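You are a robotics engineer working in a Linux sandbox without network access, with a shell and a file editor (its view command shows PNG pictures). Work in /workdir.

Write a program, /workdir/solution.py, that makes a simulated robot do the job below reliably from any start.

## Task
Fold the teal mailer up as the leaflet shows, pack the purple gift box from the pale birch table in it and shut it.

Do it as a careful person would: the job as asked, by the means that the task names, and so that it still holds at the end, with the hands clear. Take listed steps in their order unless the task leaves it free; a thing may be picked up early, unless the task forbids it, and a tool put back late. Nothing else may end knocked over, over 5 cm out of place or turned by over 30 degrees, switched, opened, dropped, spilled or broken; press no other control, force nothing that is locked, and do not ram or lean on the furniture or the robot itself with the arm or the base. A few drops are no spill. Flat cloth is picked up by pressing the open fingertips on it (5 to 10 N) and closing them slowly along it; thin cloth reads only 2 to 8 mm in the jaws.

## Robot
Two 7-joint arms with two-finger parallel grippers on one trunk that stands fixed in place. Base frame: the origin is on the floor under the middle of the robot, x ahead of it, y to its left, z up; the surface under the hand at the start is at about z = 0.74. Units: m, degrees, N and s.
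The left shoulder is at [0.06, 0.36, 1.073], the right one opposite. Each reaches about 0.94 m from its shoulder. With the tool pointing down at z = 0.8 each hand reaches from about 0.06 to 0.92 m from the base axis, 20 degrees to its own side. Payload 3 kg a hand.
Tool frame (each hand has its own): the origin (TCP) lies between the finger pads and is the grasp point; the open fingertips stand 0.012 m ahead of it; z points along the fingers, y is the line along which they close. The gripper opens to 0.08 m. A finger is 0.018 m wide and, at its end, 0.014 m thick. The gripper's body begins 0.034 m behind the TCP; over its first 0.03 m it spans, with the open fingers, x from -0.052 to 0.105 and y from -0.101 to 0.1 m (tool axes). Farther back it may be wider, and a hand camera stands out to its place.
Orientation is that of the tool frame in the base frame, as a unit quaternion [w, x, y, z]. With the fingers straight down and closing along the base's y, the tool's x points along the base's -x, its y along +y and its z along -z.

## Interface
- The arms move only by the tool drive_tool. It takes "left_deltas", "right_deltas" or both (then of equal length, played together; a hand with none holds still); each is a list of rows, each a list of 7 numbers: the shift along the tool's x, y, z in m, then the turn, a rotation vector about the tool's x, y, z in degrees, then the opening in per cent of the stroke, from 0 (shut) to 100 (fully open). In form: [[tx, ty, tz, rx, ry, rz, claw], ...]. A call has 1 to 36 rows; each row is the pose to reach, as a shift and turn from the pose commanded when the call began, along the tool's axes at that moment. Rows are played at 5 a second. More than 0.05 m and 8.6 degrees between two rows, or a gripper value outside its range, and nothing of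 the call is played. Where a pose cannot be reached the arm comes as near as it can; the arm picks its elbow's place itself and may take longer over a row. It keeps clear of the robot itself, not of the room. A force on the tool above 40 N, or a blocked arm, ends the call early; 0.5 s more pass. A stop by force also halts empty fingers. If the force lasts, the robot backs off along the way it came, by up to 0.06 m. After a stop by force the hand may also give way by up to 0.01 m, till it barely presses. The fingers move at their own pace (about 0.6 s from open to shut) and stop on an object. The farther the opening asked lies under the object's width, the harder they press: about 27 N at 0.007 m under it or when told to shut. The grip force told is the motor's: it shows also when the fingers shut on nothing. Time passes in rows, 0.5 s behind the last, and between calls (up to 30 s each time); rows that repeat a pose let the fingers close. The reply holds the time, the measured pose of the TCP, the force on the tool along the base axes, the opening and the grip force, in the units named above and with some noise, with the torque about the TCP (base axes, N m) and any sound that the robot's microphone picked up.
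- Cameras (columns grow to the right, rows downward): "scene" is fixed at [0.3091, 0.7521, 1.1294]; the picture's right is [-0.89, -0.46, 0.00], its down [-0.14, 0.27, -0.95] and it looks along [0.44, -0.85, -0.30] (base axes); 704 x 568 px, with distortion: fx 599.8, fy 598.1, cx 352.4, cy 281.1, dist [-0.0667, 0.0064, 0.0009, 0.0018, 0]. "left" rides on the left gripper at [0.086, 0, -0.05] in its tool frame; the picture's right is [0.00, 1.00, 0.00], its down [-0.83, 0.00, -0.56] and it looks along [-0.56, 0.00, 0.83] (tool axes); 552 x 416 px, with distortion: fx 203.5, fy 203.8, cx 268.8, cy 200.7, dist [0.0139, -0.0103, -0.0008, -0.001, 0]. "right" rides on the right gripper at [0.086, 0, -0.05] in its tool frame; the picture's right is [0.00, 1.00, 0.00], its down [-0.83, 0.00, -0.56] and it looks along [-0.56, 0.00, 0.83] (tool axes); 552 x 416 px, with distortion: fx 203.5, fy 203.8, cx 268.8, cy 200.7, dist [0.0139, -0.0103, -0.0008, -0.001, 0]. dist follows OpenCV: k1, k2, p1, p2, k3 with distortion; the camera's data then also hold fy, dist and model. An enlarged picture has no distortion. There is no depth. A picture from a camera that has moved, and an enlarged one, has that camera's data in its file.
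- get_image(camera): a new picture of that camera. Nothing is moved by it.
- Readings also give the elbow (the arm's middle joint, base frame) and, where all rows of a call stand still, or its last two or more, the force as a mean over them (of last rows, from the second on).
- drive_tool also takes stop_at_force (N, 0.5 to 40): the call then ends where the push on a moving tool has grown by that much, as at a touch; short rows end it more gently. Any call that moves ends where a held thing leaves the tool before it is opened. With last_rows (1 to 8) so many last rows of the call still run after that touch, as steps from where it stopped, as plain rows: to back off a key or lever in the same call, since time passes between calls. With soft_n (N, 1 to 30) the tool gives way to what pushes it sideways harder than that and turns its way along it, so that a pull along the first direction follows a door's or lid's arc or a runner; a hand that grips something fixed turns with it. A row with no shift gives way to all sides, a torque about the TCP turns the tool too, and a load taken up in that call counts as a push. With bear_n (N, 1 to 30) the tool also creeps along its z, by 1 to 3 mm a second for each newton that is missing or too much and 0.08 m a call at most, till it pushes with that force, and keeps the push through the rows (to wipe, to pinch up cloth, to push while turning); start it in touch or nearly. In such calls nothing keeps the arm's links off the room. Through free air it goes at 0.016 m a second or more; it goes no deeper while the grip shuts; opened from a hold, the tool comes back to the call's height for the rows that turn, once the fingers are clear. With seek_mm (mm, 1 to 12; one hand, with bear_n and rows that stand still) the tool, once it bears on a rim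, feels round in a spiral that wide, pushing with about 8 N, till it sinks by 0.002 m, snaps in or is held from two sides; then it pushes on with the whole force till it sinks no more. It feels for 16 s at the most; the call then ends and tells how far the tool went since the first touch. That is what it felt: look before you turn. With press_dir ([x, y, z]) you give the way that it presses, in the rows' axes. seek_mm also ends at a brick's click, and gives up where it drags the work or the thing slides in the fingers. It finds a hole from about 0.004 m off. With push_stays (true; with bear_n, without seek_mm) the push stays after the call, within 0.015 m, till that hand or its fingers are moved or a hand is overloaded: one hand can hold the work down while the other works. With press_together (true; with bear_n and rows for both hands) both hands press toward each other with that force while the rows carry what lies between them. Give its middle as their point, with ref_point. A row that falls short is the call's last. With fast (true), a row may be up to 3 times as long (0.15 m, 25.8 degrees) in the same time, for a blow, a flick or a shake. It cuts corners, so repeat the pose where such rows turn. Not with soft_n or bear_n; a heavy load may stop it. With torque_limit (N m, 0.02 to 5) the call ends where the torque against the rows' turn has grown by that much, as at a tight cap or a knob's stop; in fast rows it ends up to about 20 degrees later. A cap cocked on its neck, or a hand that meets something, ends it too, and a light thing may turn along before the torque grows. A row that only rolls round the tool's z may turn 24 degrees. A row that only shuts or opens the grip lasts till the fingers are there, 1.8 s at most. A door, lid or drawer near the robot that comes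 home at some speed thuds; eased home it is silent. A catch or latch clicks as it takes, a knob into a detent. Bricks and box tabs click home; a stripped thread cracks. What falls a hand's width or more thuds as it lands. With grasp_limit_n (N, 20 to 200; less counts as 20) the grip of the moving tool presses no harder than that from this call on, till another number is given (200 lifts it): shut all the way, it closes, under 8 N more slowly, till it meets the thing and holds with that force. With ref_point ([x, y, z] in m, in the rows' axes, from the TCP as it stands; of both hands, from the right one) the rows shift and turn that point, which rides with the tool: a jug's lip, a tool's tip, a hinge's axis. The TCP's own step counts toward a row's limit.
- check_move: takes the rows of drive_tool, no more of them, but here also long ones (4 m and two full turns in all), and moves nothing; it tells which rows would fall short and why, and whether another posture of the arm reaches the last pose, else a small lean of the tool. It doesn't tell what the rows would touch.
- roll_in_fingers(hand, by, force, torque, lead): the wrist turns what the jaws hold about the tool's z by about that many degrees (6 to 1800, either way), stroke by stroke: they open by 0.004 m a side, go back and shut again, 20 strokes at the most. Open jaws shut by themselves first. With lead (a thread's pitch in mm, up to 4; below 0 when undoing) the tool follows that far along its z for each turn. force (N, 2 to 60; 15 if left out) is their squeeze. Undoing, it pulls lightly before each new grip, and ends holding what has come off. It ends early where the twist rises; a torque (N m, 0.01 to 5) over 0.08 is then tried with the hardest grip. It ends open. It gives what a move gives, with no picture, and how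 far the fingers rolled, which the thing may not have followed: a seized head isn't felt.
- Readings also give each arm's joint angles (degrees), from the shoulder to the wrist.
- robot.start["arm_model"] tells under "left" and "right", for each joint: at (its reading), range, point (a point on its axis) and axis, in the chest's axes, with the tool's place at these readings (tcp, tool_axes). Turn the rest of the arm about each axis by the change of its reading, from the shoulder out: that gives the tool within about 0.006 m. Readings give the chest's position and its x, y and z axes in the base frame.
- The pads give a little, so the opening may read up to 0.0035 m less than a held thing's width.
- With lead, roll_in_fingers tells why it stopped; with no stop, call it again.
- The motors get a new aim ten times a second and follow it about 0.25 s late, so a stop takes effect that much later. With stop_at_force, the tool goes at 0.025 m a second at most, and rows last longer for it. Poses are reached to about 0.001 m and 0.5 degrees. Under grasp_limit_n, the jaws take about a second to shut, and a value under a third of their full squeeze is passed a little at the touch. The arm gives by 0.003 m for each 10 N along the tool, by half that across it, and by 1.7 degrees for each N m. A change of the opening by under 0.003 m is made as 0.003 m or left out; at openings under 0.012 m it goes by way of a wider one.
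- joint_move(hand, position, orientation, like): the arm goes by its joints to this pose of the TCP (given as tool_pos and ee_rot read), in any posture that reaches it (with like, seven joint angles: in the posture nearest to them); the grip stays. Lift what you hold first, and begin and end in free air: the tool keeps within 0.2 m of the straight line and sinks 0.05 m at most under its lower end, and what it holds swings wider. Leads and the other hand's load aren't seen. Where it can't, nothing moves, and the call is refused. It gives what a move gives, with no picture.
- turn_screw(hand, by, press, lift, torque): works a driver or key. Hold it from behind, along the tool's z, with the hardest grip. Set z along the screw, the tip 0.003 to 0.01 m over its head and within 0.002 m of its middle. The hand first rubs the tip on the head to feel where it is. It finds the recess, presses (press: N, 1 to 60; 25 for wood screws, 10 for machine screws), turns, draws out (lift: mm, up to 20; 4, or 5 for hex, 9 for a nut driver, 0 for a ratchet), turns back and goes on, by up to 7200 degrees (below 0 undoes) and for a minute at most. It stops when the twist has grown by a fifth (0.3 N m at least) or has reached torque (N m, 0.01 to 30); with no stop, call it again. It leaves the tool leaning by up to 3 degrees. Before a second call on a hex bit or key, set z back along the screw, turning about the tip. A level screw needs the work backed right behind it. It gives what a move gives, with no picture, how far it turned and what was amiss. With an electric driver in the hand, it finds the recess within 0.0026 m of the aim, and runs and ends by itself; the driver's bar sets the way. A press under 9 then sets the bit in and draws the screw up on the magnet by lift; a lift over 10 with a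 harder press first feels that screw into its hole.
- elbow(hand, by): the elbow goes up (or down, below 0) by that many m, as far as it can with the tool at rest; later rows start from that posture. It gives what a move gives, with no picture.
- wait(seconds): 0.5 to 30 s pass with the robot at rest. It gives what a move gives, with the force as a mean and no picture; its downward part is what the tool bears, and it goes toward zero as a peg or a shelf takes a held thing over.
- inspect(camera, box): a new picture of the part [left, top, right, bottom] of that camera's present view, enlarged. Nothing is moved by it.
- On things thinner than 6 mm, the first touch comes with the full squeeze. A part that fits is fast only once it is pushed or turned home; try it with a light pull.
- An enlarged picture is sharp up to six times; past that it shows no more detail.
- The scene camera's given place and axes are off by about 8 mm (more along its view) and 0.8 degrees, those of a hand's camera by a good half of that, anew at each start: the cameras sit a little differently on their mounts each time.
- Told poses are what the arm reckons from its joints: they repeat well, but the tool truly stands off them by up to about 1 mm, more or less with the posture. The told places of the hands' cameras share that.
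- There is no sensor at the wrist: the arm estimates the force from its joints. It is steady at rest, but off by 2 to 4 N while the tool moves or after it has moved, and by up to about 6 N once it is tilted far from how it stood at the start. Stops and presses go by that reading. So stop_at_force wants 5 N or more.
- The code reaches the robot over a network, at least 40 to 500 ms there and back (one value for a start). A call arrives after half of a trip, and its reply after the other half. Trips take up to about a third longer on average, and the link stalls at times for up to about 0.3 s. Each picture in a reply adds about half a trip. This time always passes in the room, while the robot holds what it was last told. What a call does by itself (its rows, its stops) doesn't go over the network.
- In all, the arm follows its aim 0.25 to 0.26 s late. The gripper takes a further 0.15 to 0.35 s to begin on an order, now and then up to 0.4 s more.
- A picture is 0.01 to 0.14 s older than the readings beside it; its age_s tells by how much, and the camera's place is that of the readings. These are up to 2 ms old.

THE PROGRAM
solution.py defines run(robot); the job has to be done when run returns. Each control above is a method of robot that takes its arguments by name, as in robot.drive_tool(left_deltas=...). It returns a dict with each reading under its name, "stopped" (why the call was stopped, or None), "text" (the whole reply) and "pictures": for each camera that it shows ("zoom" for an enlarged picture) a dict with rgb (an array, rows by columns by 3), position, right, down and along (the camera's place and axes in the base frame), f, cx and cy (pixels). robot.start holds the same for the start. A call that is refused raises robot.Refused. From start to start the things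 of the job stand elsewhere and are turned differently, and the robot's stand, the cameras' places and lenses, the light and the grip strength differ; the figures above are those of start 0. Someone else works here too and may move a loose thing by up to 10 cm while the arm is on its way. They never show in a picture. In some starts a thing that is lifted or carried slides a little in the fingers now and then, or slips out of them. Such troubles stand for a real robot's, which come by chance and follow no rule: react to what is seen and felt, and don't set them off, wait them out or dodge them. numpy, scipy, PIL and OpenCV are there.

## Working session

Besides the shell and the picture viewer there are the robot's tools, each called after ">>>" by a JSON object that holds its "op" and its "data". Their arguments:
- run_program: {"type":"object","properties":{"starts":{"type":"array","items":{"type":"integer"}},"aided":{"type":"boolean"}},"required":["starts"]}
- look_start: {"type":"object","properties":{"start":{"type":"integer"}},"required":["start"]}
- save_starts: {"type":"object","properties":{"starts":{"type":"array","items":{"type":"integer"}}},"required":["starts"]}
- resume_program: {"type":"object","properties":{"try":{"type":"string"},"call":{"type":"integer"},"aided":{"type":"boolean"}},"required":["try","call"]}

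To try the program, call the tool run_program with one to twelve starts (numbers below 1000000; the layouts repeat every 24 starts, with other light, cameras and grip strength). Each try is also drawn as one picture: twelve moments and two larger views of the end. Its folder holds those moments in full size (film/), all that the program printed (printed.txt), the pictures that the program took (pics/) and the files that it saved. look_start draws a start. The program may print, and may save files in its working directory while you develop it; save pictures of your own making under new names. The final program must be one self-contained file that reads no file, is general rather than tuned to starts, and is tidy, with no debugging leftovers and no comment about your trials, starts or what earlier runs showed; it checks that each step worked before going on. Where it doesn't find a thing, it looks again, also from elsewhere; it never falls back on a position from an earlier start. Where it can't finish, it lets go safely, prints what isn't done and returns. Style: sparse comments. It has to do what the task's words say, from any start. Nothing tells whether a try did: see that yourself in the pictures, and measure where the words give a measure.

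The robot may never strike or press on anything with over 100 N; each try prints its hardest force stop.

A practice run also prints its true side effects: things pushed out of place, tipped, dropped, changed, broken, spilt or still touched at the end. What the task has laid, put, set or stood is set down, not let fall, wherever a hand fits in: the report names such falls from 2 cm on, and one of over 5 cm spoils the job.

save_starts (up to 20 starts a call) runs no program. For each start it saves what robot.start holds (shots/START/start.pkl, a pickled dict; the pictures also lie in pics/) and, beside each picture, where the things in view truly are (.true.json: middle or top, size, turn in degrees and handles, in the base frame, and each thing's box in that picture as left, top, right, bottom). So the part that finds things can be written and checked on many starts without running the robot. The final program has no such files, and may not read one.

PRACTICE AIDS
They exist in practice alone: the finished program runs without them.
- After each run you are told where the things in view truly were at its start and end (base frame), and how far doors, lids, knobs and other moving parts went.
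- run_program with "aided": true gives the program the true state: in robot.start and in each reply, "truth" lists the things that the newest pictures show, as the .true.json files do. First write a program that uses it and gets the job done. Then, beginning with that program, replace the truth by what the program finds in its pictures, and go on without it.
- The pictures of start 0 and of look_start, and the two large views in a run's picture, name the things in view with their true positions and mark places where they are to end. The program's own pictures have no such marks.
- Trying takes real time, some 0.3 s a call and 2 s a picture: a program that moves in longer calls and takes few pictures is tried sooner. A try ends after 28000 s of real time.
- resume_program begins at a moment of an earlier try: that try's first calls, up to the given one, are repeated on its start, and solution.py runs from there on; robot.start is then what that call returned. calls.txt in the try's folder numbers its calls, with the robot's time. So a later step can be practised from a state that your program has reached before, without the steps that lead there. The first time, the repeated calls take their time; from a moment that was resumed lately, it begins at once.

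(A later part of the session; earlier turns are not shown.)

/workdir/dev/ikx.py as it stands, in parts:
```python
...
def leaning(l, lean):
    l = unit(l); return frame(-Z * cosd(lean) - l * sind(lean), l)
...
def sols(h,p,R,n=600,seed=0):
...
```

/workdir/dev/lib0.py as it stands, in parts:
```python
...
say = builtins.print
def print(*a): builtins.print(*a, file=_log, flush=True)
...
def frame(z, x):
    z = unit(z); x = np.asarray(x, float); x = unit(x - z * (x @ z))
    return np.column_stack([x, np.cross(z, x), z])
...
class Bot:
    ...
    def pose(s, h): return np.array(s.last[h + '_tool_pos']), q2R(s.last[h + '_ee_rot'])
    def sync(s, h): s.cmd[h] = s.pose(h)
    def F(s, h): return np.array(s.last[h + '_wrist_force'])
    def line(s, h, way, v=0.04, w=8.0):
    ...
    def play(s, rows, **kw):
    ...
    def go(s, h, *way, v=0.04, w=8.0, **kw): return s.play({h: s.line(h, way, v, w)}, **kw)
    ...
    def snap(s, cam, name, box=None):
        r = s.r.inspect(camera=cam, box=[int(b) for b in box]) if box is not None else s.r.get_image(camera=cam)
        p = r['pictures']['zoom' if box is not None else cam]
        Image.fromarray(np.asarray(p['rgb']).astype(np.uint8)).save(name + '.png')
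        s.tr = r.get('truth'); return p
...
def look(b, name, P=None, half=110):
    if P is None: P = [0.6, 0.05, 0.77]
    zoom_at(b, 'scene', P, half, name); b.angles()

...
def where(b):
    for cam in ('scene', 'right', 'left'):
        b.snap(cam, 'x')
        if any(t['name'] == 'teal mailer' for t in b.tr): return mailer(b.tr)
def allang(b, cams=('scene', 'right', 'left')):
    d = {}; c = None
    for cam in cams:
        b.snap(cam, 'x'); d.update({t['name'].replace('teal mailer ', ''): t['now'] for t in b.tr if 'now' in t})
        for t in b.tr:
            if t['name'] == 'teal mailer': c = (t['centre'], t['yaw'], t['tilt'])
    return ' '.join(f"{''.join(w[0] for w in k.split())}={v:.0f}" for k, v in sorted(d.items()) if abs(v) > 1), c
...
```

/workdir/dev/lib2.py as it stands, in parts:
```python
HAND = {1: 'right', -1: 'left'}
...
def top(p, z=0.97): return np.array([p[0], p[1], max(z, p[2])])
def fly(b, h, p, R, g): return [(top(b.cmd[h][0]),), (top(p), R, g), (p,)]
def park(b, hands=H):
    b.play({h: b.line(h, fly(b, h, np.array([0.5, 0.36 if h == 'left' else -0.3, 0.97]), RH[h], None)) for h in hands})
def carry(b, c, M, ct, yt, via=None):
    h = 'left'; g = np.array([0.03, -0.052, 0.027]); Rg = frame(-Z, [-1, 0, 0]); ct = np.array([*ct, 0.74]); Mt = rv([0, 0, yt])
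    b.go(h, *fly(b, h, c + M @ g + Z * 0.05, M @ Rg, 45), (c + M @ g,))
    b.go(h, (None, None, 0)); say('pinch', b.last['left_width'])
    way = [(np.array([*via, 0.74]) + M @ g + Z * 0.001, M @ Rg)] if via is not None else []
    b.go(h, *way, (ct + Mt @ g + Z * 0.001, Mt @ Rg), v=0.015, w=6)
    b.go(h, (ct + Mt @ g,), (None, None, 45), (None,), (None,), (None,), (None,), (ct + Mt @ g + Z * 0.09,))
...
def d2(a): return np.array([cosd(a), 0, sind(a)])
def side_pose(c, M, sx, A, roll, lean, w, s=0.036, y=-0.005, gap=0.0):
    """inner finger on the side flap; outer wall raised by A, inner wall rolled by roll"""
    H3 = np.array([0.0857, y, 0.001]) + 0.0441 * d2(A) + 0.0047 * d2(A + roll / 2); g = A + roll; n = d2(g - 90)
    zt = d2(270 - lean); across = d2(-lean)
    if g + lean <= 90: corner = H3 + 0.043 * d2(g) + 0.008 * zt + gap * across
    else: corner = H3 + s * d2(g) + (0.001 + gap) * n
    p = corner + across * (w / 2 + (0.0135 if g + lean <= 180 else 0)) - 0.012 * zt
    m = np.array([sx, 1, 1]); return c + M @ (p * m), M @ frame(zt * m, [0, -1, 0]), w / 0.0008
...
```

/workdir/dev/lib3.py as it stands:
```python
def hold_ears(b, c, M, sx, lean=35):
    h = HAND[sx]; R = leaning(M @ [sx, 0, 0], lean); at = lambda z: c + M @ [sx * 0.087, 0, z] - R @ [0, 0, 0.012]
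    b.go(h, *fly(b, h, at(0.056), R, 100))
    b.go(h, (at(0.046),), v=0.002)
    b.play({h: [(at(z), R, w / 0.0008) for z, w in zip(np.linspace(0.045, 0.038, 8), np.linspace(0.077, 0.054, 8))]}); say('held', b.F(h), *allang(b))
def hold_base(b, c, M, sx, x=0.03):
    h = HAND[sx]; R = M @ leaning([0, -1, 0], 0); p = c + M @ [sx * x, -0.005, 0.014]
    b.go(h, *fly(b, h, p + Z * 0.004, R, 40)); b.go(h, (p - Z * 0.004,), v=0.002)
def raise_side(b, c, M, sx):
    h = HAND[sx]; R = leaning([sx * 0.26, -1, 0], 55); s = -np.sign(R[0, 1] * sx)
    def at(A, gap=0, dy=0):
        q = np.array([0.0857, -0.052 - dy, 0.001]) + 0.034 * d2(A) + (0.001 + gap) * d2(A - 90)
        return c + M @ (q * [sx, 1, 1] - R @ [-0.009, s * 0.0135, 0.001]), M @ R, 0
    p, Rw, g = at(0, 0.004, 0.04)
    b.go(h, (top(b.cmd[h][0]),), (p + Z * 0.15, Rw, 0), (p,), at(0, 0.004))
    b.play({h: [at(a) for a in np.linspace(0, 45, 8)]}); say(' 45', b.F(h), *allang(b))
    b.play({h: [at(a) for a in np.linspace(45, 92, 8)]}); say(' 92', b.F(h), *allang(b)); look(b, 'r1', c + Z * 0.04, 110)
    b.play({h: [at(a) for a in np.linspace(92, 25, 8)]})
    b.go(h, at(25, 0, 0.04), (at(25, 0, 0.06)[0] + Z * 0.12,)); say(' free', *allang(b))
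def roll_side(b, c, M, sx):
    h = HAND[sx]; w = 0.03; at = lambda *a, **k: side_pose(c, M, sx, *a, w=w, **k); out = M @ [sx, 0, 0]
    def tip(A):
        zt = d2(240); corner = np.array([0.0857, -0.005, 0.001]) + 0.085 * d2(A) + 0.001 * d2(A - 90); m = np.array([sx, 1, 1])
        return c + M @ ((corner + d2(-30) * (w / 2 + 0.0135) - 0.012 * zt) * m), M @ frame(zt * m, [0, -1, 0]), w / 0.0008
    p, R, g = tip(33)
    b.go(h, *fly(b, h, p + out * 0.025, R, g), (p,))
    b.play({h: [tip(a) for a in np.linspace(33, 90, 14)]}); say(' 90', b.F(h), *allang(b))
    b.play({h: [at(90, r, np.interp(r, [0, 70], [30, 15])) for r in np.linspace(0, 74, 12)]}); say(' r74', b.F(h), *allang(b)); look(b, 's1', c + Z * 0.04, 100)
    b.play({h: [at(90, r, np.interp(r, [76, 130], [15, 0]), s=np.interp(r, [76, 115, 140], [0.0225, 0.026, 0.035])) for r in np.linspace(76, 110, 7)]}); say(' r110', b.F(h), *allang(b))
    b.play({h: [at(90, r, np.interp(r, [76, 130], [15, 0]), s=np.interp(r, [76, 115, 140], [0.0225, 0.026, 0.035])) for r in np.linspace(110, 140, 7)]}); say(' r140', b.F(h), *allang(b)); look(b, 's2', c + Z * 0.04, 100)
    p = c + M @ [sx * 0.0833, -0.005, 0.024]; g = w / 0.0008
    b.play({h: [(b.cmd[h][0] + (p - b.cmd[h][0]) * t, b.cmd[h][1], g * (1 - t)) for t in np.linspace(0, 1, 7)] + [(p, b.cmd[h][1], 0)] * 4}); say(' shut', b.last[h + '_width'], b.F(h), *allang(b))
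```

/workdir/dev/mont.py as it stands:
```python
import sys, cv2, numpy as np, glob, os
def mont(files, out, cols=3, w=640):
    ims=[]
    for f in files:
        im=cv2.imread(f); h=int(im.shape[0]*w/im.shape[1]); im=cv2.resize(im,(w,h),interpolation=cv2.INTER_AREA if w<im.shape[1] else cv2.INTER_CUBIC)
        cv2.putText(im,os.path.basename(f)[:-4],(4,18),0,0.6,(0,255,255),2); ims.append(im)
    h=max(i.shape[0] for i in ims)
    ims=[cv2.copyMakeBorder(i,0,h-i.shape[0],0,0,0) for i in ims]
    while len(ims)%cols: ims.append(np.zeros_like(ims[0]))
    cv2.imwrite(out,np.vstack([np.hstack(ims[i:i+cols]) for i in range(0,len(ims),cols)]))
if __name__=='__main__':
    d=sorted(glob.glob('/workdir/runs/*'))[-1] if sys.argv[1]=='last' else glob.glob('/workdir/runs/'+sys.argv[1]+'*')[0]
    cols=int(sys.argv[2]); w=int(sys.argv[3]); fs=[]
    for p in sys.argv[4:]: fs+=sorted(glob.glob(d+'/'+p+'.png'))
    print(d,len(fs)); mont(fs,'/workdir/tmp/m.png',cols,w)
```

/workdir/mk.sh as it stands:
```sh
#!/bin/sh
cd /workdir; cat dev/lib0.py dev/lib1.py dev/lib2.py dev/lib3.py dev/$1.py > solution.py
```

```bash
cd /workdir; python3 - <<'E'
s=open('dev/lib3.py').read()
a=s.index('def raise_side'); e=s.index('def roll_side')
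s=s[:a]+'''def raise_side(b, c, M, sx):
    h = HAND[sx]; R = leaning([sx, -0.15, 0], 40)
    def at(A, r):
        q = np.array([0.0857, -0.052, 0.001]) + r * d2(A) + 0.001 * d2(A - 90)
        return c + M @ (q * [sx, 1, 1] - R @ [-0.009, 0, 0.012]), M @ R, 0
    p, Rw, g = at(-11, 0.083); out = M @ [sx, 0, 0]
    b.go(h, *fly(b, h, p + out * 0.03, Rw, 0), (p,))
    path = lambda a0, a1, n: [at(a, np.interp(a, [0, 90], [0.082, 0.087])) for a in np.linspace(a0, a1, n)]
    b.play({h: path(-11, 45, 14)}); say(' 45', b.F(h), *allang(b))
    b.play({h: path(45, 96, 12)}); say(' 96', b.F(h), *allang(b)); look(b, 'r1', c + Z * 0.04, 110)
    b.play({h: path(96, 30, 10)})
    b.go(h, (b.cmd[h][0] + out * 0.04,), (b.cmd[h][0] + out * 0.05 + Z * 0.1,)); say(' free', *allang(b))
'''+s[e:]
s=s.replace("def hold_base(b, c, M, sx, x=0.03)","def hold_base(b, c, M, sx, x=0.035)").replace("[sx * x, -0.005, 0.014]","[sx * x, -0.002, 0.014]")
open('dev/lib3.py','w').write(s)
E
cat > dev/e23.py <<'E'
def main(robot):
    b = Bot(robot); c, M = where(b)
    hold_base(b, c, M, -1); say(*allang(b))
    raise_side(b, c, M, 1)
    hold_ears(b, c, M, -1); say('MARK', b.last['time_s']); look(b, 's0', c + Z * 0.04, 110)
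    roll_side(b, c, M, 1)
    b.go('right', (None, None, 40), *[(None,)] * 4, (b.cmd['right'][0] + Z * 0.06,)); park(b); say(*allang(b)); look(b, 's3', c + Z * 0.04, 100)
E
./mk.sh e23; tail -13 runs/034_start0/calls.txt
```

```text
156 221.6 s get_image
157 221.8 s get_image
158 225.7 s drive_tool
159 226.9 s drive_tool
160 228.5 s drive_tool
161 231.2 s drive_tool
162 231.3 s get_image
163 236.5 s drive_tool
164 237.9 s drive_tool
165 238.0 s get_image
166 238.4 s get_image
167 238.7 s get_image
168 244.9 s drive_tool
```

>>> {"op": "resume_program", "data": {"try": "034_start0", "call": 162, "aided": true}}

```text
start 0: the program ran to its end; ended at 250 s after 12 calls; force stops 0; side effects: po box is still touched; po box right inner is still touched; picture: runs/035_start0/film.png
truly, at the start (base frame, m): teal mailer middle [0.604, 0.042, 0.741], turned -89.0 degrees; gift box middle [0.67, -0.192, 0.75], turned -89.0 degrees; teal mailer inside top [0.608, 0.042, 0.742], turned -89.0 degrees; gift box middle [0.69, -0.28, 0.75], turned 3.0 degrees; teal mailer left inner wall middle [0.602, 0.198, 0.741], turned to 0.0 degrees (shut 90.0, open 0.0); teal mailer left wall top middle [0.602, 0.174, 0.741], turned to 0.0 degrees (shut 90.0, open 0.0); teal mailer right inner wall middle [0.605, -0.114, 0.741], turned to 0.0 degrees (shut 90.0, open 0.0); teal mailer left outer wall middle [0.603, 0.15, 0.741], turned to -0.0 degrees (shut 90.0, open 0.0); teal mailer right wall top middle [0.605, -0.091, 0.741], turned to 0.0 degrees (shut 90.0, open 0.0); teal mailer left back ear middle [0.674, 0.147, 0.741], turned to 0.0 degrees (shut 90.0, open 0.0); teal mailer left front ear middle [0.531, 0.146, 0.741], turned to -0.0 degrees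 (shut 90.0, open 0.0); teal mailer right outer wall middle [0.605, -0.066, 0.741], turned to -0.0 degrees (shut 90.0, open 0.0); gift box middle [0.69, 0.4, 0.75], turned 5.0 degrees; teal mailer right front ear middle [0.533, -0.064, 0.741], turned to -0.0 degrees (shut 90.0, open 0.0); teal mailer right back ear middle [0.676, -0.063, 0.741], turned to 0.0 degrees (shut 90.0, open 0.0); teal mailer left lid wing middle [0.75, 0.136, 0.741], turned to 0.0 degrees (shut 90.0, open 0.0)
truly, at the end (base frame, m): teal mailer middle [0.507, 0.06, 0.741], turned -90.0 degrees; teal mailer inside top [0.511, 0.06, 0.742], turned -90.0 degrees; teal mailer right inner wall middle [0.507, -0.025, 0.811], turned to 6.3 degrees (shut 90.0, open 0.0); teal mailer front wall middle [0.452, 0.06, 0.762], turned to 78.9 degrees (shut 90.0, open 0.0); teal mailer left front ear middle [0.472, 0.151, 0.765], turned to 70.6 degrees (shut 90.0, open 0.0); teal mailer left back ear middle [0.544, 0.148, 0.767], turned to 79.0 degrees (shut 90.0, open 0.0); teal mailer right front ear middle [0.474, -0.024, 0.765], turned to 88.4 degrees (shut 90.0, open 0.0); teal mailer right wall top middle [0.507, -0.029, 0.787], turned to 7.0 degrees (shut 90.0, open 0.0); teal mailer back wall middle [0.565, 0.061, 0.762], turned to 70.8 degrees (shut 90.0, open 0.0); teal mailer left outer wall middle [0.507, 0.168, 0.741], turned to 0.0 degrees (shut 90.0, open 0.0); teal mailer right outer wall middle [0.507, -0.027, 0.763], turned to 85.6 degrees (shut 90.0, open 0.0); teal mailer left wall top middle [0.506, 0.193, 0.741], turned to -0.2 degrees (shut 90.0, open 0.0); teal mailer right back ear middle [0.544, -0.024, 0.767], turned to 87.8 degrees (shut 90.0, open 0.0); teal mailer left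 inner wall middle [0.506, 0.216, 0.741], turned to 0.2 degrees (shut 90.0, open 0.0); teal mailer lid middle [0.607, 0.061, 0.819], turned to -24.3 degrees (shut 90.0, open 0.0); teal mailer left lid wing middle [0.608, 0.154, 0.821], turned to 0.0 degrees (shut 90.0, open 0.0)
truly, parts that move: teal mailer left inner wall turns from 90 (shut) to 0 (open) degrees: 0 at the start, 0 to 0.2 on the way, 0.2 at the end; teal mailer left wall top turns from 90 (shut) to 0 (open) degrees: 0 at the start, -0.2 to 0 on the way, -0.2 at the end; teal mailer right inner wall turns from 90 (shut) to 0 (open) degrees: 0 at the start, 0 to 7.5 on the way, 6.3 at the end; teal mailer left outer wall turns from 90 (shut) to 0 (open) degrees: -0 at the start, -0 to -0 on the way, 0 at the end; teal mailer right wall top turns from 90 (shut) to 0 (open) degrees: 0 at the start, -0.2 to 8.4 on the way, 7 at the end; teal mailer left back ear turns from 90 (shut) to 0 (open) degrees: 0 at the start, 0 to 79.1 on the way, 79 at the end; teal mailer left front ear turns from 90 (shut) to 0 (open) degrees: -0 at the start, -0 to 70.6 on the way, 70.6 at the end; teal mailer right outer wall turns from 90 (shut) to 0 (open) degrees: -0 at the start, -0 to 85.6 on the way, 85.6 at the end
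bw=71 fw=84 lbe=79 lfe=71 l=-24 rbe=79 rfe=74 ([0.507, 0.06, 0.741], -90.0, 0)
 45 [ 0.8 -1.1 -1.8] bw=71 fw=82 lbe=79 lfe=71 l=-24 rbe=79 rfe=75 riw=8 row=37 rwt=8 ([0.507, 0.06, 0.741], -90.0, 0)
ABORT right hand out of reach, approached as far as the arm can: row 12 (row 12: the arm would meet the other arm; short by 0.005 m and 0.0 degrees)
```

```bash
cd /workdir; tail -3 runs/035_start0/log.txt | cut -c1-300; cat > tmp/t.py <<'E'
import sys; sys.path.insert(0,'dev')
from ikx import *
DOWN = frame([0, 0, -1], [-1, 0, 0])
for h,s in (('left',1),('right',-1)):
    Q,E,mg=sols(h,np.array([0.52,s*0.28,0.97]),DOWN,1500)
    for z in (1.33,1.28,1.22,1.16):
        k=np.where((E[:,1]*s>0.36)&(mg>10))[0]; i=k[np.argmin(abs(E[k,2]-z))]; print(h,Q[i].round(0),E[i].round(2),round(mg[i]))
E
python3 tmp/t.py
```

```text
#4 t=246.0  r p=[ 0.4524 -0.1003  0.8025] err=[ 0.6 -0.7 -1. ] ang=[-0.5 -0.1 -0.2] F=[ 0.8 -1.1 -1.8] M=[-0.1, 0.07, -0.02] w=0.0 g=21.2 q=[  62   22  -32  142  106   41 -146] e=[ 0.18 -0.22  1.34]
#5 t=249.9  r p=[ 0.4518 -0.0371  0.8305] err=[-0.  -6.1 -0.5] ang=[-0.4 -0.2 -0.3] F=[ 0.3 -2.4 -1.3] M=[0.11, -0.04, 0.11] w=0.0 g=21.2 q=[  66   20  -28  138  106   35 -138] e=[ 0.17 -0.21  1.34]
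   > right hand out of reach, approached as far as the arm can: row 12 (row 12: the arm would meet the other arm; short by 0.005 m and 0.0 degrees)
left [-86.  38.  99. 138. -46.  59.  43.] [0.15 0.54 1.33] 36
left [-83.  51.  98. 137. -57.  68.  50.] [0.17 0.59 1.28] 37
left [-80.  65. 100. 136. -66.  79.  55.] [0.19 0.62 1.22] 34
left [-78.  78. 102. 135. -73.  90.  58.] [0.2  0.64 1.16] 21
right [-86.  38.  99. 138. -46.  59.  43.] [ 0.15 -0.54  1.33] 36
right [-83.  52.  98. 137. -57.  68.  50.] [ 0.17 -0.59  1.28] 37
right [-80.  65. 100. 136. -66.  79.  55.] [ 0.19 -0.62  1.22] 34
right [-77.  78. 102. 135. -73.  90.  58.] [ 0.2  -0.64  1.16] 21
```

```bash
cd /workdir; cat >> dev/lib3.py <<'E'
WIDE = [-80, 65, 100, 136, -66, 79, 55]
def rest(b, hands=H):
    home = {h: np.array([0.52, 0.28 if h == 'left' else -0.28, 0.97]) for h in hands}
    b.play({h: b.line(h, [(top(b.cmd[h][0]),), (home[h], DOWN)]) for h in hands})
    for h in hands:
        if np.abs(np.array(b.last[h + '_joint angles']) - WIDE).max() > 15:
            print('posture', h, b.last[h + '_joint angles'])
            b.last = b.r.joint_move(hand=h, position=home[h].tolist(), orientation=[0, 0, 1, 0], like=WIDE); b.sync(h)
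            print('   ->', b.last[h + '_joint angles'], b.last[h + '_elbow'], b.last[h + '_tool_pos'], b.last['time_s'])
E
sed -i 's/c, M = where(b)$/c, M = where(b); rest(b)/' dev/e23.py; ./mk.sh e23
```

```text
(no output)
```

>>> {"op": "resume_program", "data": {"try": "034_start0", "call": 162, "aided": true}}

```text
start 0: the program ran to its end; ended at 311 s after 60 calls; force stops 0; side effects: none; picture: runs/036_start0/film.png
truly, at the start (base frame, m): teal mailer middle [0.604, 0.042, 0.741], turned -89.0 degrees; gift box middle [0.67, -0.192, 0.75], turned -89.0 degrees; teal mailer inside top [0.608, 0.042, 0.742], turned -89.0 degrees; gift box middle [0.69, -0.28, 0.75], turned 3.0 degrees; teal mailer left inner wall middle [0.602, 0.198, 0.741], turned to 0.0 degrees (shut 90.0, open 0.0); teal mailer left wall top middle [0.602, 0.174, 0.741], turned to 0.0 degrees (shut 90.0, open 0.0); teal mailer right inner wall middle [0.605, -0.114, 0.741], turned to 0.0 degrees (shut 90.0, open 0.0); teal mailer left outer wall middle [0.603, 0.15, 0.741], turned to -0.0 degrees (shut 90.0, open 0.0); teal mailer right wall top middle [0.605, -0.091, 0.741], turned to 0.0 degrees (shut 90.0, open 0.0); teal mailer left back ear middle [0.674, 0.147, 0.741], turned to 0.0 degrees (shut 90.0, open 0.0); teal mailer left front ear middle [0.531, 0.146, 0.741], turned to -0.0 degrees (shut 90.0, open 0.0); teal mailer right outer wall middle [0.605, -0.066, 0.741], turned to -0.0 degrees (shut 90.0, open 0.0); gift box middle [0.69, 0.4, 0.75], turned 5.0 degrees; teal mailer right front ear middle [0.533, -0.064, 0.741], turned to -0.0 degrees (shut 90.0, open 0.0); teal mailer right back ear middle [0.676, -0.063, 0.741], turned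 to 0.0 degrees (shut 90.0, open 0.0); teal mailer left lid wing middle [0.75, 0.136, 0.741], turned to 0.0 degrees (shut 90.0, open 0.0)
truly, at the end (base frame, m): teal mailer middle [0.506, 0.062, 0.741], turned -91.0 degrees; gift box middle [0.67, -0.192, 0.75], turned -89.0 degrees; teal mailer inside top [0.51, 0.061, 0.742], turned -91.0 degrees; teal mailer left inner wall middle [0.509, 0.217, 0.742], turned to 0.2 degrees (shut 90.0, open 0.0); teal mailer left lid wing middle [0.602, 0.153, 0.824], turned to -0.5 degrees (shut 90.0, open 0.0); teal mailer left wall top middle [0.509, 0.194, 0.742], turned to -0.2 degrees (shut 90.0, open 0.0); gift box middle [0.69, -0.28, 0.75], turned 3.0 degrees; gift box middle [0.69, 0.4, 0.75], turned 5.0 degrees; teal mailer left front ear middle [0.476, 0.149, 0.763], turned to 81.6 degrees (shut 90.0, open 0.0); teal mailer left back ear middle [0.542, 0.148, 0.765], turned to 79.2 degrees (shut 90.0, open 0.0); teal mailer left outer wall middle [0.508, 0.17, 0.741], turned to 1.0 degrees (shut 90.0, open 0.0); teal mailer right wall top middle [0.503, -0.051, 0.778], turned to 57.9 degrees (shut 90.0, open 0.0); teal mailer right lid wing middle [0.598, -0.034, 0.824], turned to 0.0 degrees (shut 90.0, open 0.0); teal mailer right inner wall middle [0.504, -0.029, 0.786], turned to 55.0 degrees (shut 90.0, open 0.0); teal mailer right outer wall middle [0.504, -0.038, 0.758], turned to 51.6 degrees (shut 90.0, open 0.0); teal mailer right back ear middle [0.538, -0.026, 0.765], turned to 80.1 degrees (shut 90.0, open 0.0)
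truly, parts that move: teal mailer left inner wall turns from 90 (shut) to 0 (open) degrees: 0 at the start, 0 to 0.2 on the way, 0.2 at the end; teal mailer left wall top turns from 90 (shut) to 0 (open) degrees: 0 at the start, -0.2 to 0 on the way, -0.2 at the end; teal mailer right inner wall turns from 90 (shut) to 0 (open) degrees: 0 at the start, 0 to 86.5 on the way, 55 at the end; teal mailer left outer wall turns from 90 (shut) to 0 (open) degrees: -0 at the start, -0 to 1.1 on the way, 1 at the end; teal mailer right wall top turns from 90 (shut) to 0 (open) degrees: 0 at the start, -0.2 to 103.4 on the way, 57.9 at the end; teal mailer left back ear turns from 90 (shut) to 0 (open) degrees: 0 at the start, 0 to 84.3 on the way, 79.2 at the end; teal mailer left front ear turns from 90 (shut) to 0 (open) degrees: -0 at the start, -0 to 89.2 on the way, 81.6 at the end; teal mailer right outer wall turns from 90 (shut) to 0 (open) degrees: -0 at the start, -0 to 90.6 on the way, 51.6 at the end
bw=71 fw=84 lbe=79 lfe=71 l=-24 rbe=79 rfe=74 ([0.507, 0.06, 0.741], -90.0, 0)
 45 [-1.  -1.6 -2.4] bw=71 fw=82 lbe=79 lfe=71 l=-24 rbe=79 rfe=75 riw=8 row=36 rwt=8 ([0.507, 0.06, 0.741], -90.0, 0)
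 96 [-0.2 -1.7 -1.9] bw=71 fw=79 lbe=79 lfe=71 l=-24 rbe=89 rfe=89 riw=6 row=89 rwt=7 ([0.507, 0.06, 0.741], -90.0, 0)
 free bw=71 fw=79 lbe=79 lfe=71 l=-24 rbe=79 rfe=81 riw=1 row=46 rwt=1 ([0.507, 0.06, 0.741], -90.0, 0)
held [-0.6  2.4 11.7] bw=87 fw=90 lbe=81 lfe=81 llw=-10 l=-39 rfe=86 riw=1 rwt=1 tf=1 ([0.506, 0.06, 0.741], -90.0, 0)
MARK 276.6
 90 [-0.3 -1.7 -0.2] fw=90 lbe=82 lfe=84 llw=-9 rbe=89 rfe=89 riw=3 row=87 rwt=4 ([0.506, 0.06, 0.741], -90.0, 0)
 r74 [-0.3  0.2  1.8] fw=90 lbe=82 lfe=85 llw=-9 rbe=90 rfe=90 riw=13 row=90 rwt=60 ([0.506, 0.06, 0.741], -90.0, 0)
 r110 [0.4 0.  1.7] bw=88 fw=90 lbe=82 lfe=86 llw=-9 rbe=90 rfe=90 riw=10 row=90 rwt=96 ([0.506, 0.06, 0.741], -91.0, 0)
 r140 [-0.3  0.2  3. ] bw=88 fw=90 lbe=82 lfe=86 llw=-9 rbe=90 rfe=90 riw=35 row=90 rwt=103 ([0.506, 0.06, 0.741], -91.0, 0)
 shut 0.0118 [-0.2  4.9 15.8] bw=89 fw=89 lbe=83 lfe=87 llw=-10 rbe=90 rfe=90 riw=86 row=90 rwt=82 ([0.507, 0.061, 0.741], -91.0, 0)
lbe=79 lfe=82 rbe=80 riw=55 row=52 rwt=58 ([0.506, 0.062, 0.741], -91.0, 0)
```

```bash
cd /workdir; grep -E '^#|posture|->' runs/036_start0/log.txt | cut -c1-60,125-260 | tail -22; grep drive runs/036_start0/calls.txt | tail -12; python3 dev/mont.py 036 2 560 's0' 's1' 's2' 's3'
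```

```text
posture left [-67.6, -22.4, 77.1, 139.7, 29.4, 49.6, -11.4]
   -> [-80.9, 62.0, 99.2, 135.8, -63.9, 76.2, 54.1] [0.1841,
posture right [26.7, -5.6, -16.8, 141.3, -2.4, 44.1, 11.8]
   -> [-80.9, 62.2, 99.2, 135.7, -63.9, 76.2, 53.9] [0.184, 
#2 t=246.0  l p=[0.5036 0.0962 0.7577] err=[-0.4  0.2 -0.3] =0.0318 g=0.1 q=[-38  67  65 125 -83  57  79] e=[0.34 0.49 1.17]
#3 t=247.4  l p=[0.5033 0.0959 0.7546] err=[-0.7 -0.1  4.6] .0318 g=0.1 q=[-38  67  64 124 -83  56  79] e=[0.35 0.49 1.16]
#4 t=253.3  r p=[ 0.4516 -0.1222  0.7263] err=[-0.2 -1.8 -1.w=0.0 g=21.4 q=[ -61   85   52  134 -109   20   -8] e=[ 0.27 -0.61  1.05]
#5 t=256.7  r p=[ 0.4517 -0.1005  0.8025] err=[-0.1 -0.9 -1. w=0.0 g=21.2 q=[ -62   78   62  141 -101   24   -5] e=[ 0.27 -0.61  1.1 ]
#6 t=260.7  r p=[ 0.4514 -0.032   0.8298] err=[-0.4 -1.  -1. w=0.0 g=20.9 q=[ -53   80   67  137 -104   28    5] e=[ 0.31 -0.57  1.1 ]
#7 t=264.8  r p=[ 0.451  -0.1132  0.7845] err=[-0.8 -1.1 -0.0.0 g=21.3 q=[ -63   79   59  140 -103   22   -7] e=[ 0.27 -0.61  1.09]
#8 t=266.3  r p=[ 0.4507 -0.162   0.8847] err=[-1.1  0.1 -0. w=0.0 g=21.2 q=[-80  70  74 152 -78  27 -23] e=[ 0.19 -0.65  1.16]
#9 t=272.6  l p=[0.5052 0.1551 0.8055] err=[-0.8  0.2 -0.3] .0799 g=0.1 q=[-69  83  68 136 -80  38 -35] e=[0.25 0.63 1.08]
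#10 t=274.2  l p=[0.506  0.155  0.7974] err=[0.  0.1 1.6] an0799 g=0.1 q=[-68  83  67 136 -81  38 -35] e=[0.25 0.63 1.08]
#11 t=276.6  l p=[0.5059 0.1549 0.7923] err=[-0.1  0.   4.5]=0.0533 g=0.1 q=[-68  83  66 135 -81  37 -36] e=[0.25 0.63 1.08]
#12 t=282.7  r p=[ 0.5005 -0.1281  0.7816] err=[-0.5 -0.9 -1] w=0.03 g=0.0 q=[-45  53  52 137 -55  12  49] e=[ 0.31 -0.51  1.22]
#13 t=286.1  r p=[ 0.5002 -0.0572  0.8207] err=[-0.8 -0.8 -1] w=0.03 g=0.0 q=[-38  51  57 134 -52  14  57] e=[ 0.32 -0.47  1.24]
#14 t=290.2  r p=[ 0.5009 -0.0191  0.8029] err=[-0.1 -0.9 -1] w=0.03 g=0.3 q=[-21  46  51 126 -53  25  68] e=[ 0.33 -0.39  1.26]
#15 t=293.9  r p=[ 0.5006 -0.0132  0.7892] err=[-0.4 -0.6 -1=0.03 g=0.1 q=[-13  44  47 122 -53  33  72] e=[ 0.33 -0.36  1.26]
#16 t=297.0  r p=[ 0.5008 -0.0127  0.7717] err=[-0.2 -0.7 -0 w=0.03 g=0.4 q=[ -8  46  44 119 -54  38  73] e=[ 0.33 -0.34  1.25]
#17 t=301.4  r p=[ 0.5009 -0.0199  0.7696] err=[-0.1  2.4  5 w=0.0118 g=21.0 q=[ -9  45  44 120 -54  36  73] e=[ 0.33 -0.34  1.25]
#18 t=306.2  r p=[ 0.5007 -0.0236  0.8223] err=[-0.3 -1.3 -1] w=0.0326 g=0.0 q=[-13  38  49 123 -47  40  69] e=[ 0.31 -0.35  1.29]
#19 t=310.2  l p=[0.5005 0.3596 0.9701] err=[ 0.5 -0.4  0.1]=0.054 g=0.0 q=[-97  67 100 140 -61  74 -49] e=[0.1  0.65 1.21] r p=[ 0.4995 -0.3     0.9702] err=[-0.5  0.   0.2] ang=[-0.3 -0.   0.2] 
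183 266.3 s drive_tool
187 272.6 s drive_tool
188 274.2 s drive_tool
189 276.6 s drive_tool
194 282.7 s drive_tool
195 286.1 s drive_tool
199 290.2 s drive_tool
204 293.9 s drive_tool
208 297.0 s drive_tool
213 301.4 s drive_tool
217 306.2 s drive_tool
218 310.2 s drive_tool
/workdir/runs/036_start0 4
```

View /workdir/tmp/m.png

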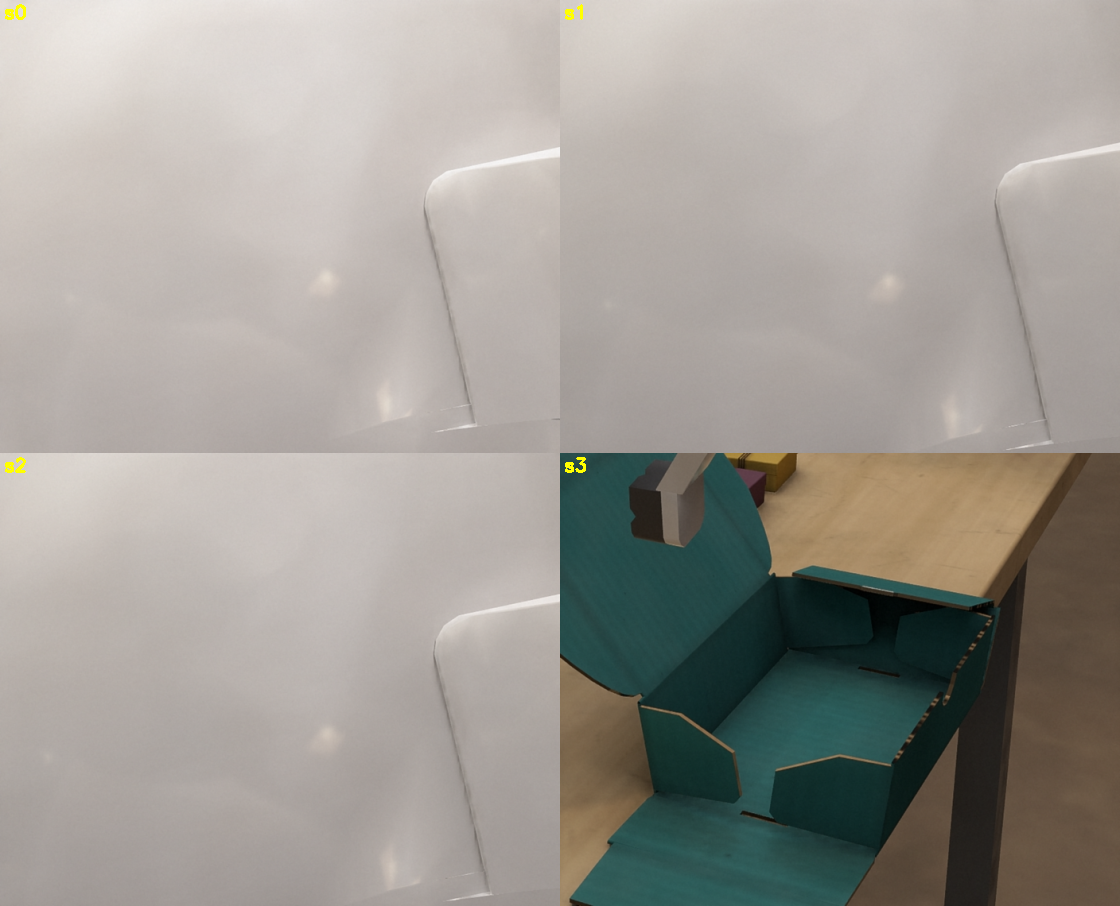

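```bash
cd /workdir; cat > dev/e24.py <<'E'
def wall_grip(c, M, sx, lean, w, x=0.0833, z=0.02):
    m = np.array([sx, 1, 1]); return c + M @ [sx * x, -0.005, z], M @ frame(d2(270 - lean) * m, [0, -1, 0]), w / 0.0008
def main(robot):
    b = Bot(robot); c, M = where(b); sx = 1; h = 'right'
    rep = lambda s: say(s, b.last[h + '_width'], b.last[h + '_finger_force'], b.F(h), (1000 * (b.pose(h)[0] - b.cmd[h][0])).round(1), *allang(b, ('right',)))
    b.play({h: [wall_grip(c, M, sx, -10 * t, 0.03 - 0.008 * t, 0.072 + 0.005 * t, 0.032 - 0.008 * t) for t in np.linspace(0, 1, 5)]}); rep('a'); b.snap('right', 'a')
    b.play({h: [wall_grip(c, M, sx, -10, 0.022 - 0.008 * t, 0.077 + 0.003 * t, 0.024 - 0.004 * t) for t in np.linspace(0, 1, 5)]}); rep('b')
    b.play({h: [wall_grip(c, M, sx, -10, 0, 0.082, 0.02)] * 5}); rep('c'); b.snap('right', 'c')
    for l in (-5, 0, 5, 10, 15):
        b.go(h, wall_grip(c, M, sx, l, 0, 0.0833, 0.021), w=2); rep(l)
    b.snap('right', 'd')
    b.go(h, wall_grip(c, M, sx, 0, 0, 0.0833, 0.02), w=2); rep('back')
    b.go(h, (None, None, 16), *[(None,)] * 4); rep('open');  b.snap('right', 'e')
E
./mk.sh e24
```

```text
(no output)
```

>>> {"op": "resume_program", "data": {"try": "036_start0", "call": 208, "aided": true}}

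```text
start 0: the program ran to its end; ended at 317 s after 25 calls; force stops 0; side effects: po box left front ear is still touched; po box left back ear is still touched; po box left dust is still touched; picture: runs/037_start0/film.png
truly, at the start (base frame, m): teal mailer middle [0.604, 0.042, 0.741], turned -89.0 degrees; gift box middle [0.67, -0.192, 0.75], turned -89.0 degrees; teal mailer inside top [0.608, 0.042, 0.742], turned -89.0 degrees; gift box middle [0.69, -0.28, 0.75], turned 3.0 degrees; teal mailer left inner wall middle [0.602, 0.198, 0.741], turned to 0.0 degrees (shut 90.0, open 0.0); teal mailer left wall top middle [0.602, 0.174, 0.741], turned to 0.0 degrees (shut 90.0, open 0.0); teal mailer right inner wall middle [0.605, -0.114, 0.741], turned to 0.0 degrees (shut 90.0, open 0.0); teal mailer left outer wall middle [0.603, 0.15, 0.741], turned to -0.0 degrees (shut 90.0, open 0.0); teal mailer right wall top middle [0.605, -0.091, 0.741], turned to 0.0 degrees (shut 90.0, open 0.0); teal mailer left back ear middle [0.674, 0.147, 0.741], turned to 0.0 degrees (shut 90.0, open 0.0); teal mailer left front ear middle [0.531, 0.146, 0.741], turned to -0.0 degrees (shut 90.0, open 0.0); teal mailer right outer wall middle [0.605, -0.066, 0.741], turned to -0.0 degrees (shut 90.0, open 0.0); gift box middle [0.69, 0.4, 0.75], turned 5.0 degrees; teal mailer right front ear middle [0.533, -0.064, 0.741], turned to -0.0 degrees (shut 90.0, open 0.0); teal mailer right back ear middle [0.676, -0.063, 0.741], turned to 0.0 degrees (shut 90.0, open 0.0); teal mailer left lid wing middle [0.75, 0.136, 0.741], turned to 0.0 degrees (shut 90.0, open 0.0)
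truly, at the end (base frame, m): teal mailer middle [0.507, 0.06, 0.741], turned -91.0 degrees; gift box middle [0.67, -0.192, 0.75], turned -89.0 degrees; teal mailer inside top [0.511, 0.06, 0.742], turned -91.0 degrees; teal mailer right outer wall middle [0.506, -0.026, 0.763], turned to 89.4 degrees (shut 90.0, open 0.0); teal mailer right inner wall middle [0.506, -0.02, 0.764], turned to 89.4 degrees (shut 90.0, open 0.0); teal mailer right wall top middle [0.506, -0.023, 0.785], turned to 89.7 degrees (shut 90.0, open 0.0); teal mailer right front ear middle [0.476, -0.023, 0.762], turned to 89.4 degrees (shut 90.0, open 0.0); teal mailer right back ear middle [0.535, -0.024, 0.762], turned to 89.4 degrees (shut 90.0, open 0.0); teal mailer left front ear middle [0.479, 0.144, 0.762], turned to 90.0 degrees (shut 90.0, open 0.0); teal mailer left back ear middle [0.539, 0.146, 0.762], turned to 82.9 degrees (shut 90.0, open 0.0); teal mailer left outer wall middle [0.509, 0.168, 0.741], turned to 1.0 degrees (shut 90.0, open 0.0); teal mailer front wall middle [0.456, 0.061, 0.763], turned to 89.4 degrees (shut 90.0, open 0.0); teal mailer left lid wing middle [0.597, 0.152, 0.823], turned to -9.4 degrees (shut 90.0, open 0.0); teal mailer back wall middle [0.559, 0.059, 0.763], turned to 89.1 degrees (shut 90.0, open 0.0); teal mailer right lid wing middle [0.592, -0.034, 0.824], turned to 0.0 degrees (shut 90.0, open 0.0); teal mailer lid middle [0.592, 0.059, 0.822], turned to -40.4 degrees (shut 90.0, open 0.0)
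truly, parts that move: teal mailer left inner wall turns from 90 (shut) to 0 (open) degrees: 0 at the start, 0 to 0.2 on the way, 0.2 at the end; teal mailer left wall top turns from 90 (shut) to 0 (open) degrees: 0 at the start, -0.2 to 0 on the way, -0.2 at the end; teal mailer right inner wall turns from 90 (shut) to 0 (open) degrees: 0 at the start, 0 to 106 on the way, 89.4 at the end; teal mailer left outer wall turns from 90 (shut) to 0 (open) degrees: -0 at the start, -0 to 1.5 on the way, 1 at the end; teal mailer right wall top turns from 90 (shut) to 0 (open) degrees: 0 at the start, -0.2 to 103.4 on the way, 89.7 at the end; teal mailer left back ear turns from 90 (shut) to 0 (open) degrees: 0 at the start, 0 to 82.9 on the way, 82.9 at the end; teal mailer left front ear turns from 90 (shut) to 0 (open) degrees: -0 at the start, -0 to 90 on the way, 90 at the end; teal mailer right outer wall turns from 90 (shut) to 0 (open) degrees: -0 at the start, -0 to 90.6 on the way, 89.4 at the end
a 0.0218 3.9 [2.1 2.4 4.7] [0.1 0.6 1.8] bw=88 fw=90 lbe=82 lfe=86 llw=-9 low=2 l=-41 rbe=90 rfe=90 riw=56 row=90 rwt=103 ([0.506, 0.06, 0.741], -91.0, 0)
b 0.017 10.8 [-1.6 -0.5 15.5] [0.3 1.  5.3] bw=88 fw=89 lbe=82 lfe=86 llw=-9 low=1 l=-41 rbe=90 rfe=90 riw=85 row=91 rwt=82 ([0.506, 0.06, 0.741], -91.0, 0)
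c 0.0085 26.9 [-2.4 -2.8 13.8] [ 0.6 -0.4  5. ] bw=89 fw=89 lbe=82 lfe=89 llw=-9 l=-40 rbe=90 rfe=90 riw=102 row=91 rwt=78 ([0.507, 0.061, 0.741], -91.0, 0)
-5 0.007 23.7 [1.4 1.3 9.1] [0.7 0.6 3.7] bw=89 fw=89 lbe=82 lfe=89 llw=-9 l=-40 rbe=90 rfe=90 riw=103 row=90 rwt=78 ([0.507, 0.061, 0.741], -91.0, 0)
0 0.0063 22.5 [1.9 0.1 9.3] [0.6 0.2 3.5] bw=89 fw=89 lbe=82 lfe=89 llw=-9 l=-40 rbe=90 rfe=90 riw=103 row=90 rwt=78 ([0.507, 0.061, 0.741], -91.0, 0)
5 0.007 24.2 [2.2 3.1 8.9] [0.5 0.2 3.3] bw=89 fw=89 lbe=83 lfe=89 llw=-9 rbe=89 rfe=89 riw=103 row=90 rwt=77 ([0.507, 0.061, 0.741], -91.0, 0)
10 0.0085 26.6 [0.2 2.9 7.9] [0.5 0.  3.1] bw=89 fw=89 lbe=83 lfe=89 llw=-9 rbe=89 rfe=89 riw=104 row=90 rwt=76 ([0.507, 0.061, 0.741], -91.0, 0)
15 0.01 27.1 [ 0.2 -0.3  7.7] [ 0.7 -0.3  2.7] bw=89 fw=89 lbe=83 lfe=90 llw=-9 rbe=89 rfe=89 riw=106 row=90 rwt=74 ([0.507, 0.061, 0.741], -91.0, 0)
   > heard: click
back 0.0067 22.9 [2.4 0.7 6.3] [0.6 0.3 2.9] bw=89 fw=89 lbe=83 lfe=90 llw=-9 l=-40 rbe=90 rfe=90 riw=90 row=90 rwt=91 ([0.507, 0.061, 0.741], -91.0, 0)
open 0.0126 0.0 [ 0.8 -0.3 -0.1] [0.3 0.3 3. ] bw=89 fw=89 lbe=83 lfe=90 llw=-9 l=-40 rbe=89 rfe=89 riw=89 row=89 rwt=90 ([0.507, 0.06, 0.741], -91.0, 0)
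```

```bash
cd /workdir; python3 - <<'E'
s=open('dev/lib3.py').read()
a=s.index('def roll_side'); e=s.index('WIDE =')
s=s[:a]+'''def wall_grip(c, M, sx, lean, w, x=0.0833, z=0.02):
    m = np.array([sx, 1, 1]); return c + M @ [sx * x, -0.005, z], M @ frame(d2(270 - lean) * m, [0, -1, 0]), w / 0.0008
def roll_side(b, c, M, sx):
    h = HAND[sx]; w = 0.03; at = lambda *a, **k: side_pose(c, M, sx, *a, w=w, **k); out = M @ [sx, 0, 0]
    rep = lambda s: say(s, b.last[h + '_width'], b.F(h), *allang(b, (h,)))
    def tip(A):
        zt = d2(240); corner = np.array([0.0857, -0.005, 0.001]) + 0.085 * d2(A) + 0.001 * d2(A - 90); m = np.array([sx, 1, 1])
        return c + M @ ((corner + d2(-30) * (w / 2 + 0.0135) - 0.012 * zt) * m), M @ frame(zt * m, [0, -1, 0]), w / 0.0008
    p, R, g = tip(33)
    b.go(h, *fly(b, h, p + out * 0.025, R, g), (p,))
    b.play({h: [tip(a) for a in np.linspace(33, 90, 12)] + [at(90, r, np.interp(r, [0, 70], [30, 15])) for r in np.linspace(0, 74, 11)]
        + [at(90, r, np.interp(r, [76, 130], [15, 0]), s=np.interp(r, [76, 115, 140], [0.0225, 0.026, 0.035])) for r in np.linspace(76, 140, 12)]}); rep('r140')
    b.play({h: [wall_grip(c, M, sx, -10 * t, 0.03 - 0.008 * t, 0.072 + 0.005 * t, 0.032 - 0.008 * t) for t in np.linspace(0, 1, 5)]
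        + [wall_grip(c, M, sx, -10, 0.022 - 0.008 * t, 0.077 + 0.003 * t, 0.024 - 0.004 * t) for t in np.linspace(0, 1, 5)] + [wall_grip(c, M, sx, -10, 0, 0.082, 0.02)] * 5}); rep('shut')
    for k in range(3):
        b.go(h, wall_grip(c, M, sx, 12, 0, 0.0833, 0.021), wall_grip(c, M, sx, -5, 0, 0.0833, 0.019), w=3); rep('rock')
        if 'click' in b.last['text']: break
    b.go(h, wall_grip(c, M, sx, 0, 0.03, z=0.021), *[(None,)] * 4, wall_grip(c, M, sx, 0, 0.03, z=0.08))
def hold_wall(b, c, M, sx, lean=35):
    h = HAND[sx]; R = leaning(M @ [sx, -0.3, 0], lean); at = lambda z: c + M @ [sx * 0.0867, -0.005, z] - R @ [0, 0, 0.012]
    b.go(h, *fly(b, h, at(0.051), R, 0)); b.go(h, (at(0.0425),), v=0.002); say('held', b.F(h))
'''+s[e:]
s=s.replace("WIDE = [-80, 65, 100, 136, -66, 79, 55]","WIDE = [-83, 51, 98, 137, -57, 68, 50]")
s=s.replace("; say(' 45', b.F(h), *allang(b))","").replace("; say(' 96', b.F(h), *allang(b)); look(b, 'r1', c + Z * 0.04, 110)","")
open('dev/lib3.py','w').write(s)
E
cat > dev/e25.py <<'E'
def main(robot):
    b = Bot(robot); c, M = where(b)
    b.go('right', (None, None, 37), *[(None,)] * 3, (b.cmd['right'][0] + Z * 0.06,)); rest(b); c, M = where(b); say(*allang(b))
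    hold_base(b, c, M, 1); raise_side(b, c, M, -1); hold_wall(b, c, M, 1); roll_side(b, c, M, -1); rest(b); say(*allang(b)); look(b, 's3', c + Z * 0.04, 100)
E
./mk.sh e25; tail -3 runs/037_start0/calls.txt
```

```text
231 316.1 s drive_tool
232 316.2 s get_image
233 316.5 s get_image
```

>>> {"op": "resume_program", "data": {"try": "037_start0", "call": 233, "aided": true}}

```text
start 0: the program ran to its end; ended at 336 s after 11 calls; force stops 1, the hardest at 40 N; side effects: po box is still touched; picture: runs/038_start0/film.png
truly, at the start (base frame, m): teal mailer middle [0.604, 0.042, 0.741], turned -89.0 degrees; gift box middle [0.67, -0.192, 0.75], turned -89.0 degrees; teal mailer inside top [0.608, 0.042, 0.742], turned -89.0 degrees; gift box middle [0.69, -0.28, 0.75], turned 3.0 degrees; teal mailer left inner wall middle [0.602, 0.198, 0.741], turned to 0.0 degrees (shut 90.0, open 0.0); teal mailer left wall top middle [0.602, 0.174, 0.741], turned to 0.0 degrees (shut 90.0, open 0.0); teal mailer right inner wall middle [0.605, -0.114, 0.741], turned to 0.0 degrees (shut 90.0, open 0.0); teal mailer left outer wall middle [0.603, 0.15, 0.741], turned to -0.0 degrees (shut 90.0, open 0.0); teal mailer right wall top middle [0.605, -0.091, 0.741], turned to 0.0 degrees (shut 90.0, open 0.0); teal mailer left back ear middle [0.674, 0.147, 0.741], turned to 0.0 degrees (shut 90.0, open 0.0); teal mailer left front ear middle [0.531, 0.146, 0.741], turned to -0.0 degrees (shut 90.0, open 0.0); teal mailer right outer wall middle [0.605, -0.066, 0.741], turned to -0.0 degrees (shut 90.0, open 0.0); gift box middle [0.69, 0.4, 0.75], turned 5.0 degrees; teal mailer right front ear middle [0.533, -0.064, 0.741], turned to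 -0.0 degrees (shut 90.0, open 0.0); teal mailer right back ear middle [0.676, -0.063, 0.741], turned to 0.0 degrees (shut 90.0, open 0.0); teal mailer left lid wing middle [0.75, 0.136, 0.741], turned to 0.0 degrees (shut 90.0, open 0.0)
truly, at the end (base frame, m): teal mailer middle [0.511, 0.06, 0.741], turned -93.0 degrees; gift box middle [0.67, -0.192, 0.75], turned -89.0 degrees; teal mailer inside top [0.515, 0.06, 0.742], turned -93.0 degrees; teal mailer right inner wall middle [0.506, -0.02, 0.764], turned to 89.4 degrees (shut 90.0, open 0.0); teal mailer right outer wall middle [0.506, -0.025, 0.763], turned to 89.4 degrees (shut 90.0, open 0.0); teal mailer right front ear middle [0.477, -0.021, 0.762], turned to 89.4 degrees (shut 90.0, open 0.0); teal mailer right wall top middle [0.506, -0.023, 0.785], turned to 89.7 degrees (shut 90.0, open 0.0); teal mailer right back ear middle [0.536, -0.025, 0.762], turned to 89.4 degrees (shut 90.0, open 0.0); teal mailer front wall middle [0.46, 0.063, 0.763], turned to 89.3 degrees (shut 90.0, open 0.0); teal mailer back wall middle [0.562, 0.058, 0.763], turned to 89.1 degrees (shut 90.0, open 0.0); teal mailer left inner wall middle [0.52, 0.216, 0.742], turned to 0.2 degrees (shut 90.0, open 0.0); teal mailer left wall top middle [0.518, 0.193, 0.742], turned to -0.2 degrees (shut 90.0, open 0.0); teal mailer lid middle [0.587, 0.056, 0.829], turned to -28.1 degrees (shut 90.0, open 0.0); teal mailer left outer wall middle [0.517, 0.168, 0.741], turned to 0.9 degrees (shut 90.0, open 0.0); teal mailer right lid wing middle [0.583, -0.037, 0.831], turned to 0.0 degrees (shut 90.0, open 0.0); teal mailer left front ear middle [0.486, 0.149, 0.762], turned to 81.5 degrees (shut 90.0, open 0.0)
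truly, parts that move: teal mailer left inner wall turns from 90 (shut) to 0 (open) degrees: 0 at the start, 0 to 0.2 on the way, 0.2 at the end; teal mailer left wall top turns from 90 (shut) to 0 (open) degrees: 0 at the start, -0.2 to 0 on the way, -0.2 at the end; teal mailer right inner wall turns from 90 (shut) to 0 (open) degrees: 0 at the start, 0 to 106 on the way, 89.4 at the end; teal mailer left outer wall turns from 90 (shut) to 0 (open) degrees: -0 at the start, -0 to 1.5 on the way, 0.9 at the end; teal mailer right wall top turns from 90 (shut) to 0 (open) degrees: 0 at the start, 0 to 103.4 on the way, 89.7 at the end; teal mailer left back ear turns from 90 (shut) to 0 (open) degrees: 0 at the start, 0 to 83 on the way, 79.2 at the end; teal mailer left front ear turns from 90 (shut) to 0 (open) degrees: -0 at the start, -0 to 90.1 on the way, 81.5 at the end; teal mailer right outer wall turns from 90 (shut) to 0 (open) degrees: -0 at the start, -0 to 90.6 on the way, 89.4 at the end
bw=89 fw=89 lbe=79 lfe=82 llw=-1 l=-28 tf=1 ([0.511, 0.06, 0.741], -93.0, 0)
ABORT stopped in row 21 (left hand): the force on the tool passed its limit at 40 N (the readings are from after the stop); the commanded pose is now the measured one
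```

```bash
cd /workdir; sed -i 's/q = np.array(\[0.0857, -0.052, 0.001\])/q = np.array([0.0857, -0.043, 0.001])/' dev/lib3.py; cat > dev/e25.py <<'E'
def main(robot):
    b = Bot(robot); c, M = where(b)
    carry(b, c, M, (0.515, 0.06), -82); rest(b); c, M = where(b); say(*allang(b))
    hold_base(b, c, M, 1); raise_side(b, c, M, -1); hold_wall(b, c, M, 1); roll_side(b, c, M, -1); rest(b); say(*allang(b)); look(b, 's3', c + Z * 0.04, 100)
E
./mk.sh e25; tail -13 runs/038_start0/calls.txt
```

```text
232 316.2 s get_image
233 316.5 s get_image
234 316.6 s get_image
235 319.3 s drive_tool
236 323.3 s drive_tool
237 324.7 s joint_move
238 324.8 s get_image
239 325.2 s get_image
240 325.6 s get_image
241 325.9 s get_image
242 329.7 s drive_tool
243 331.1 s drive_tool
244 335.9 s drive_tool
```

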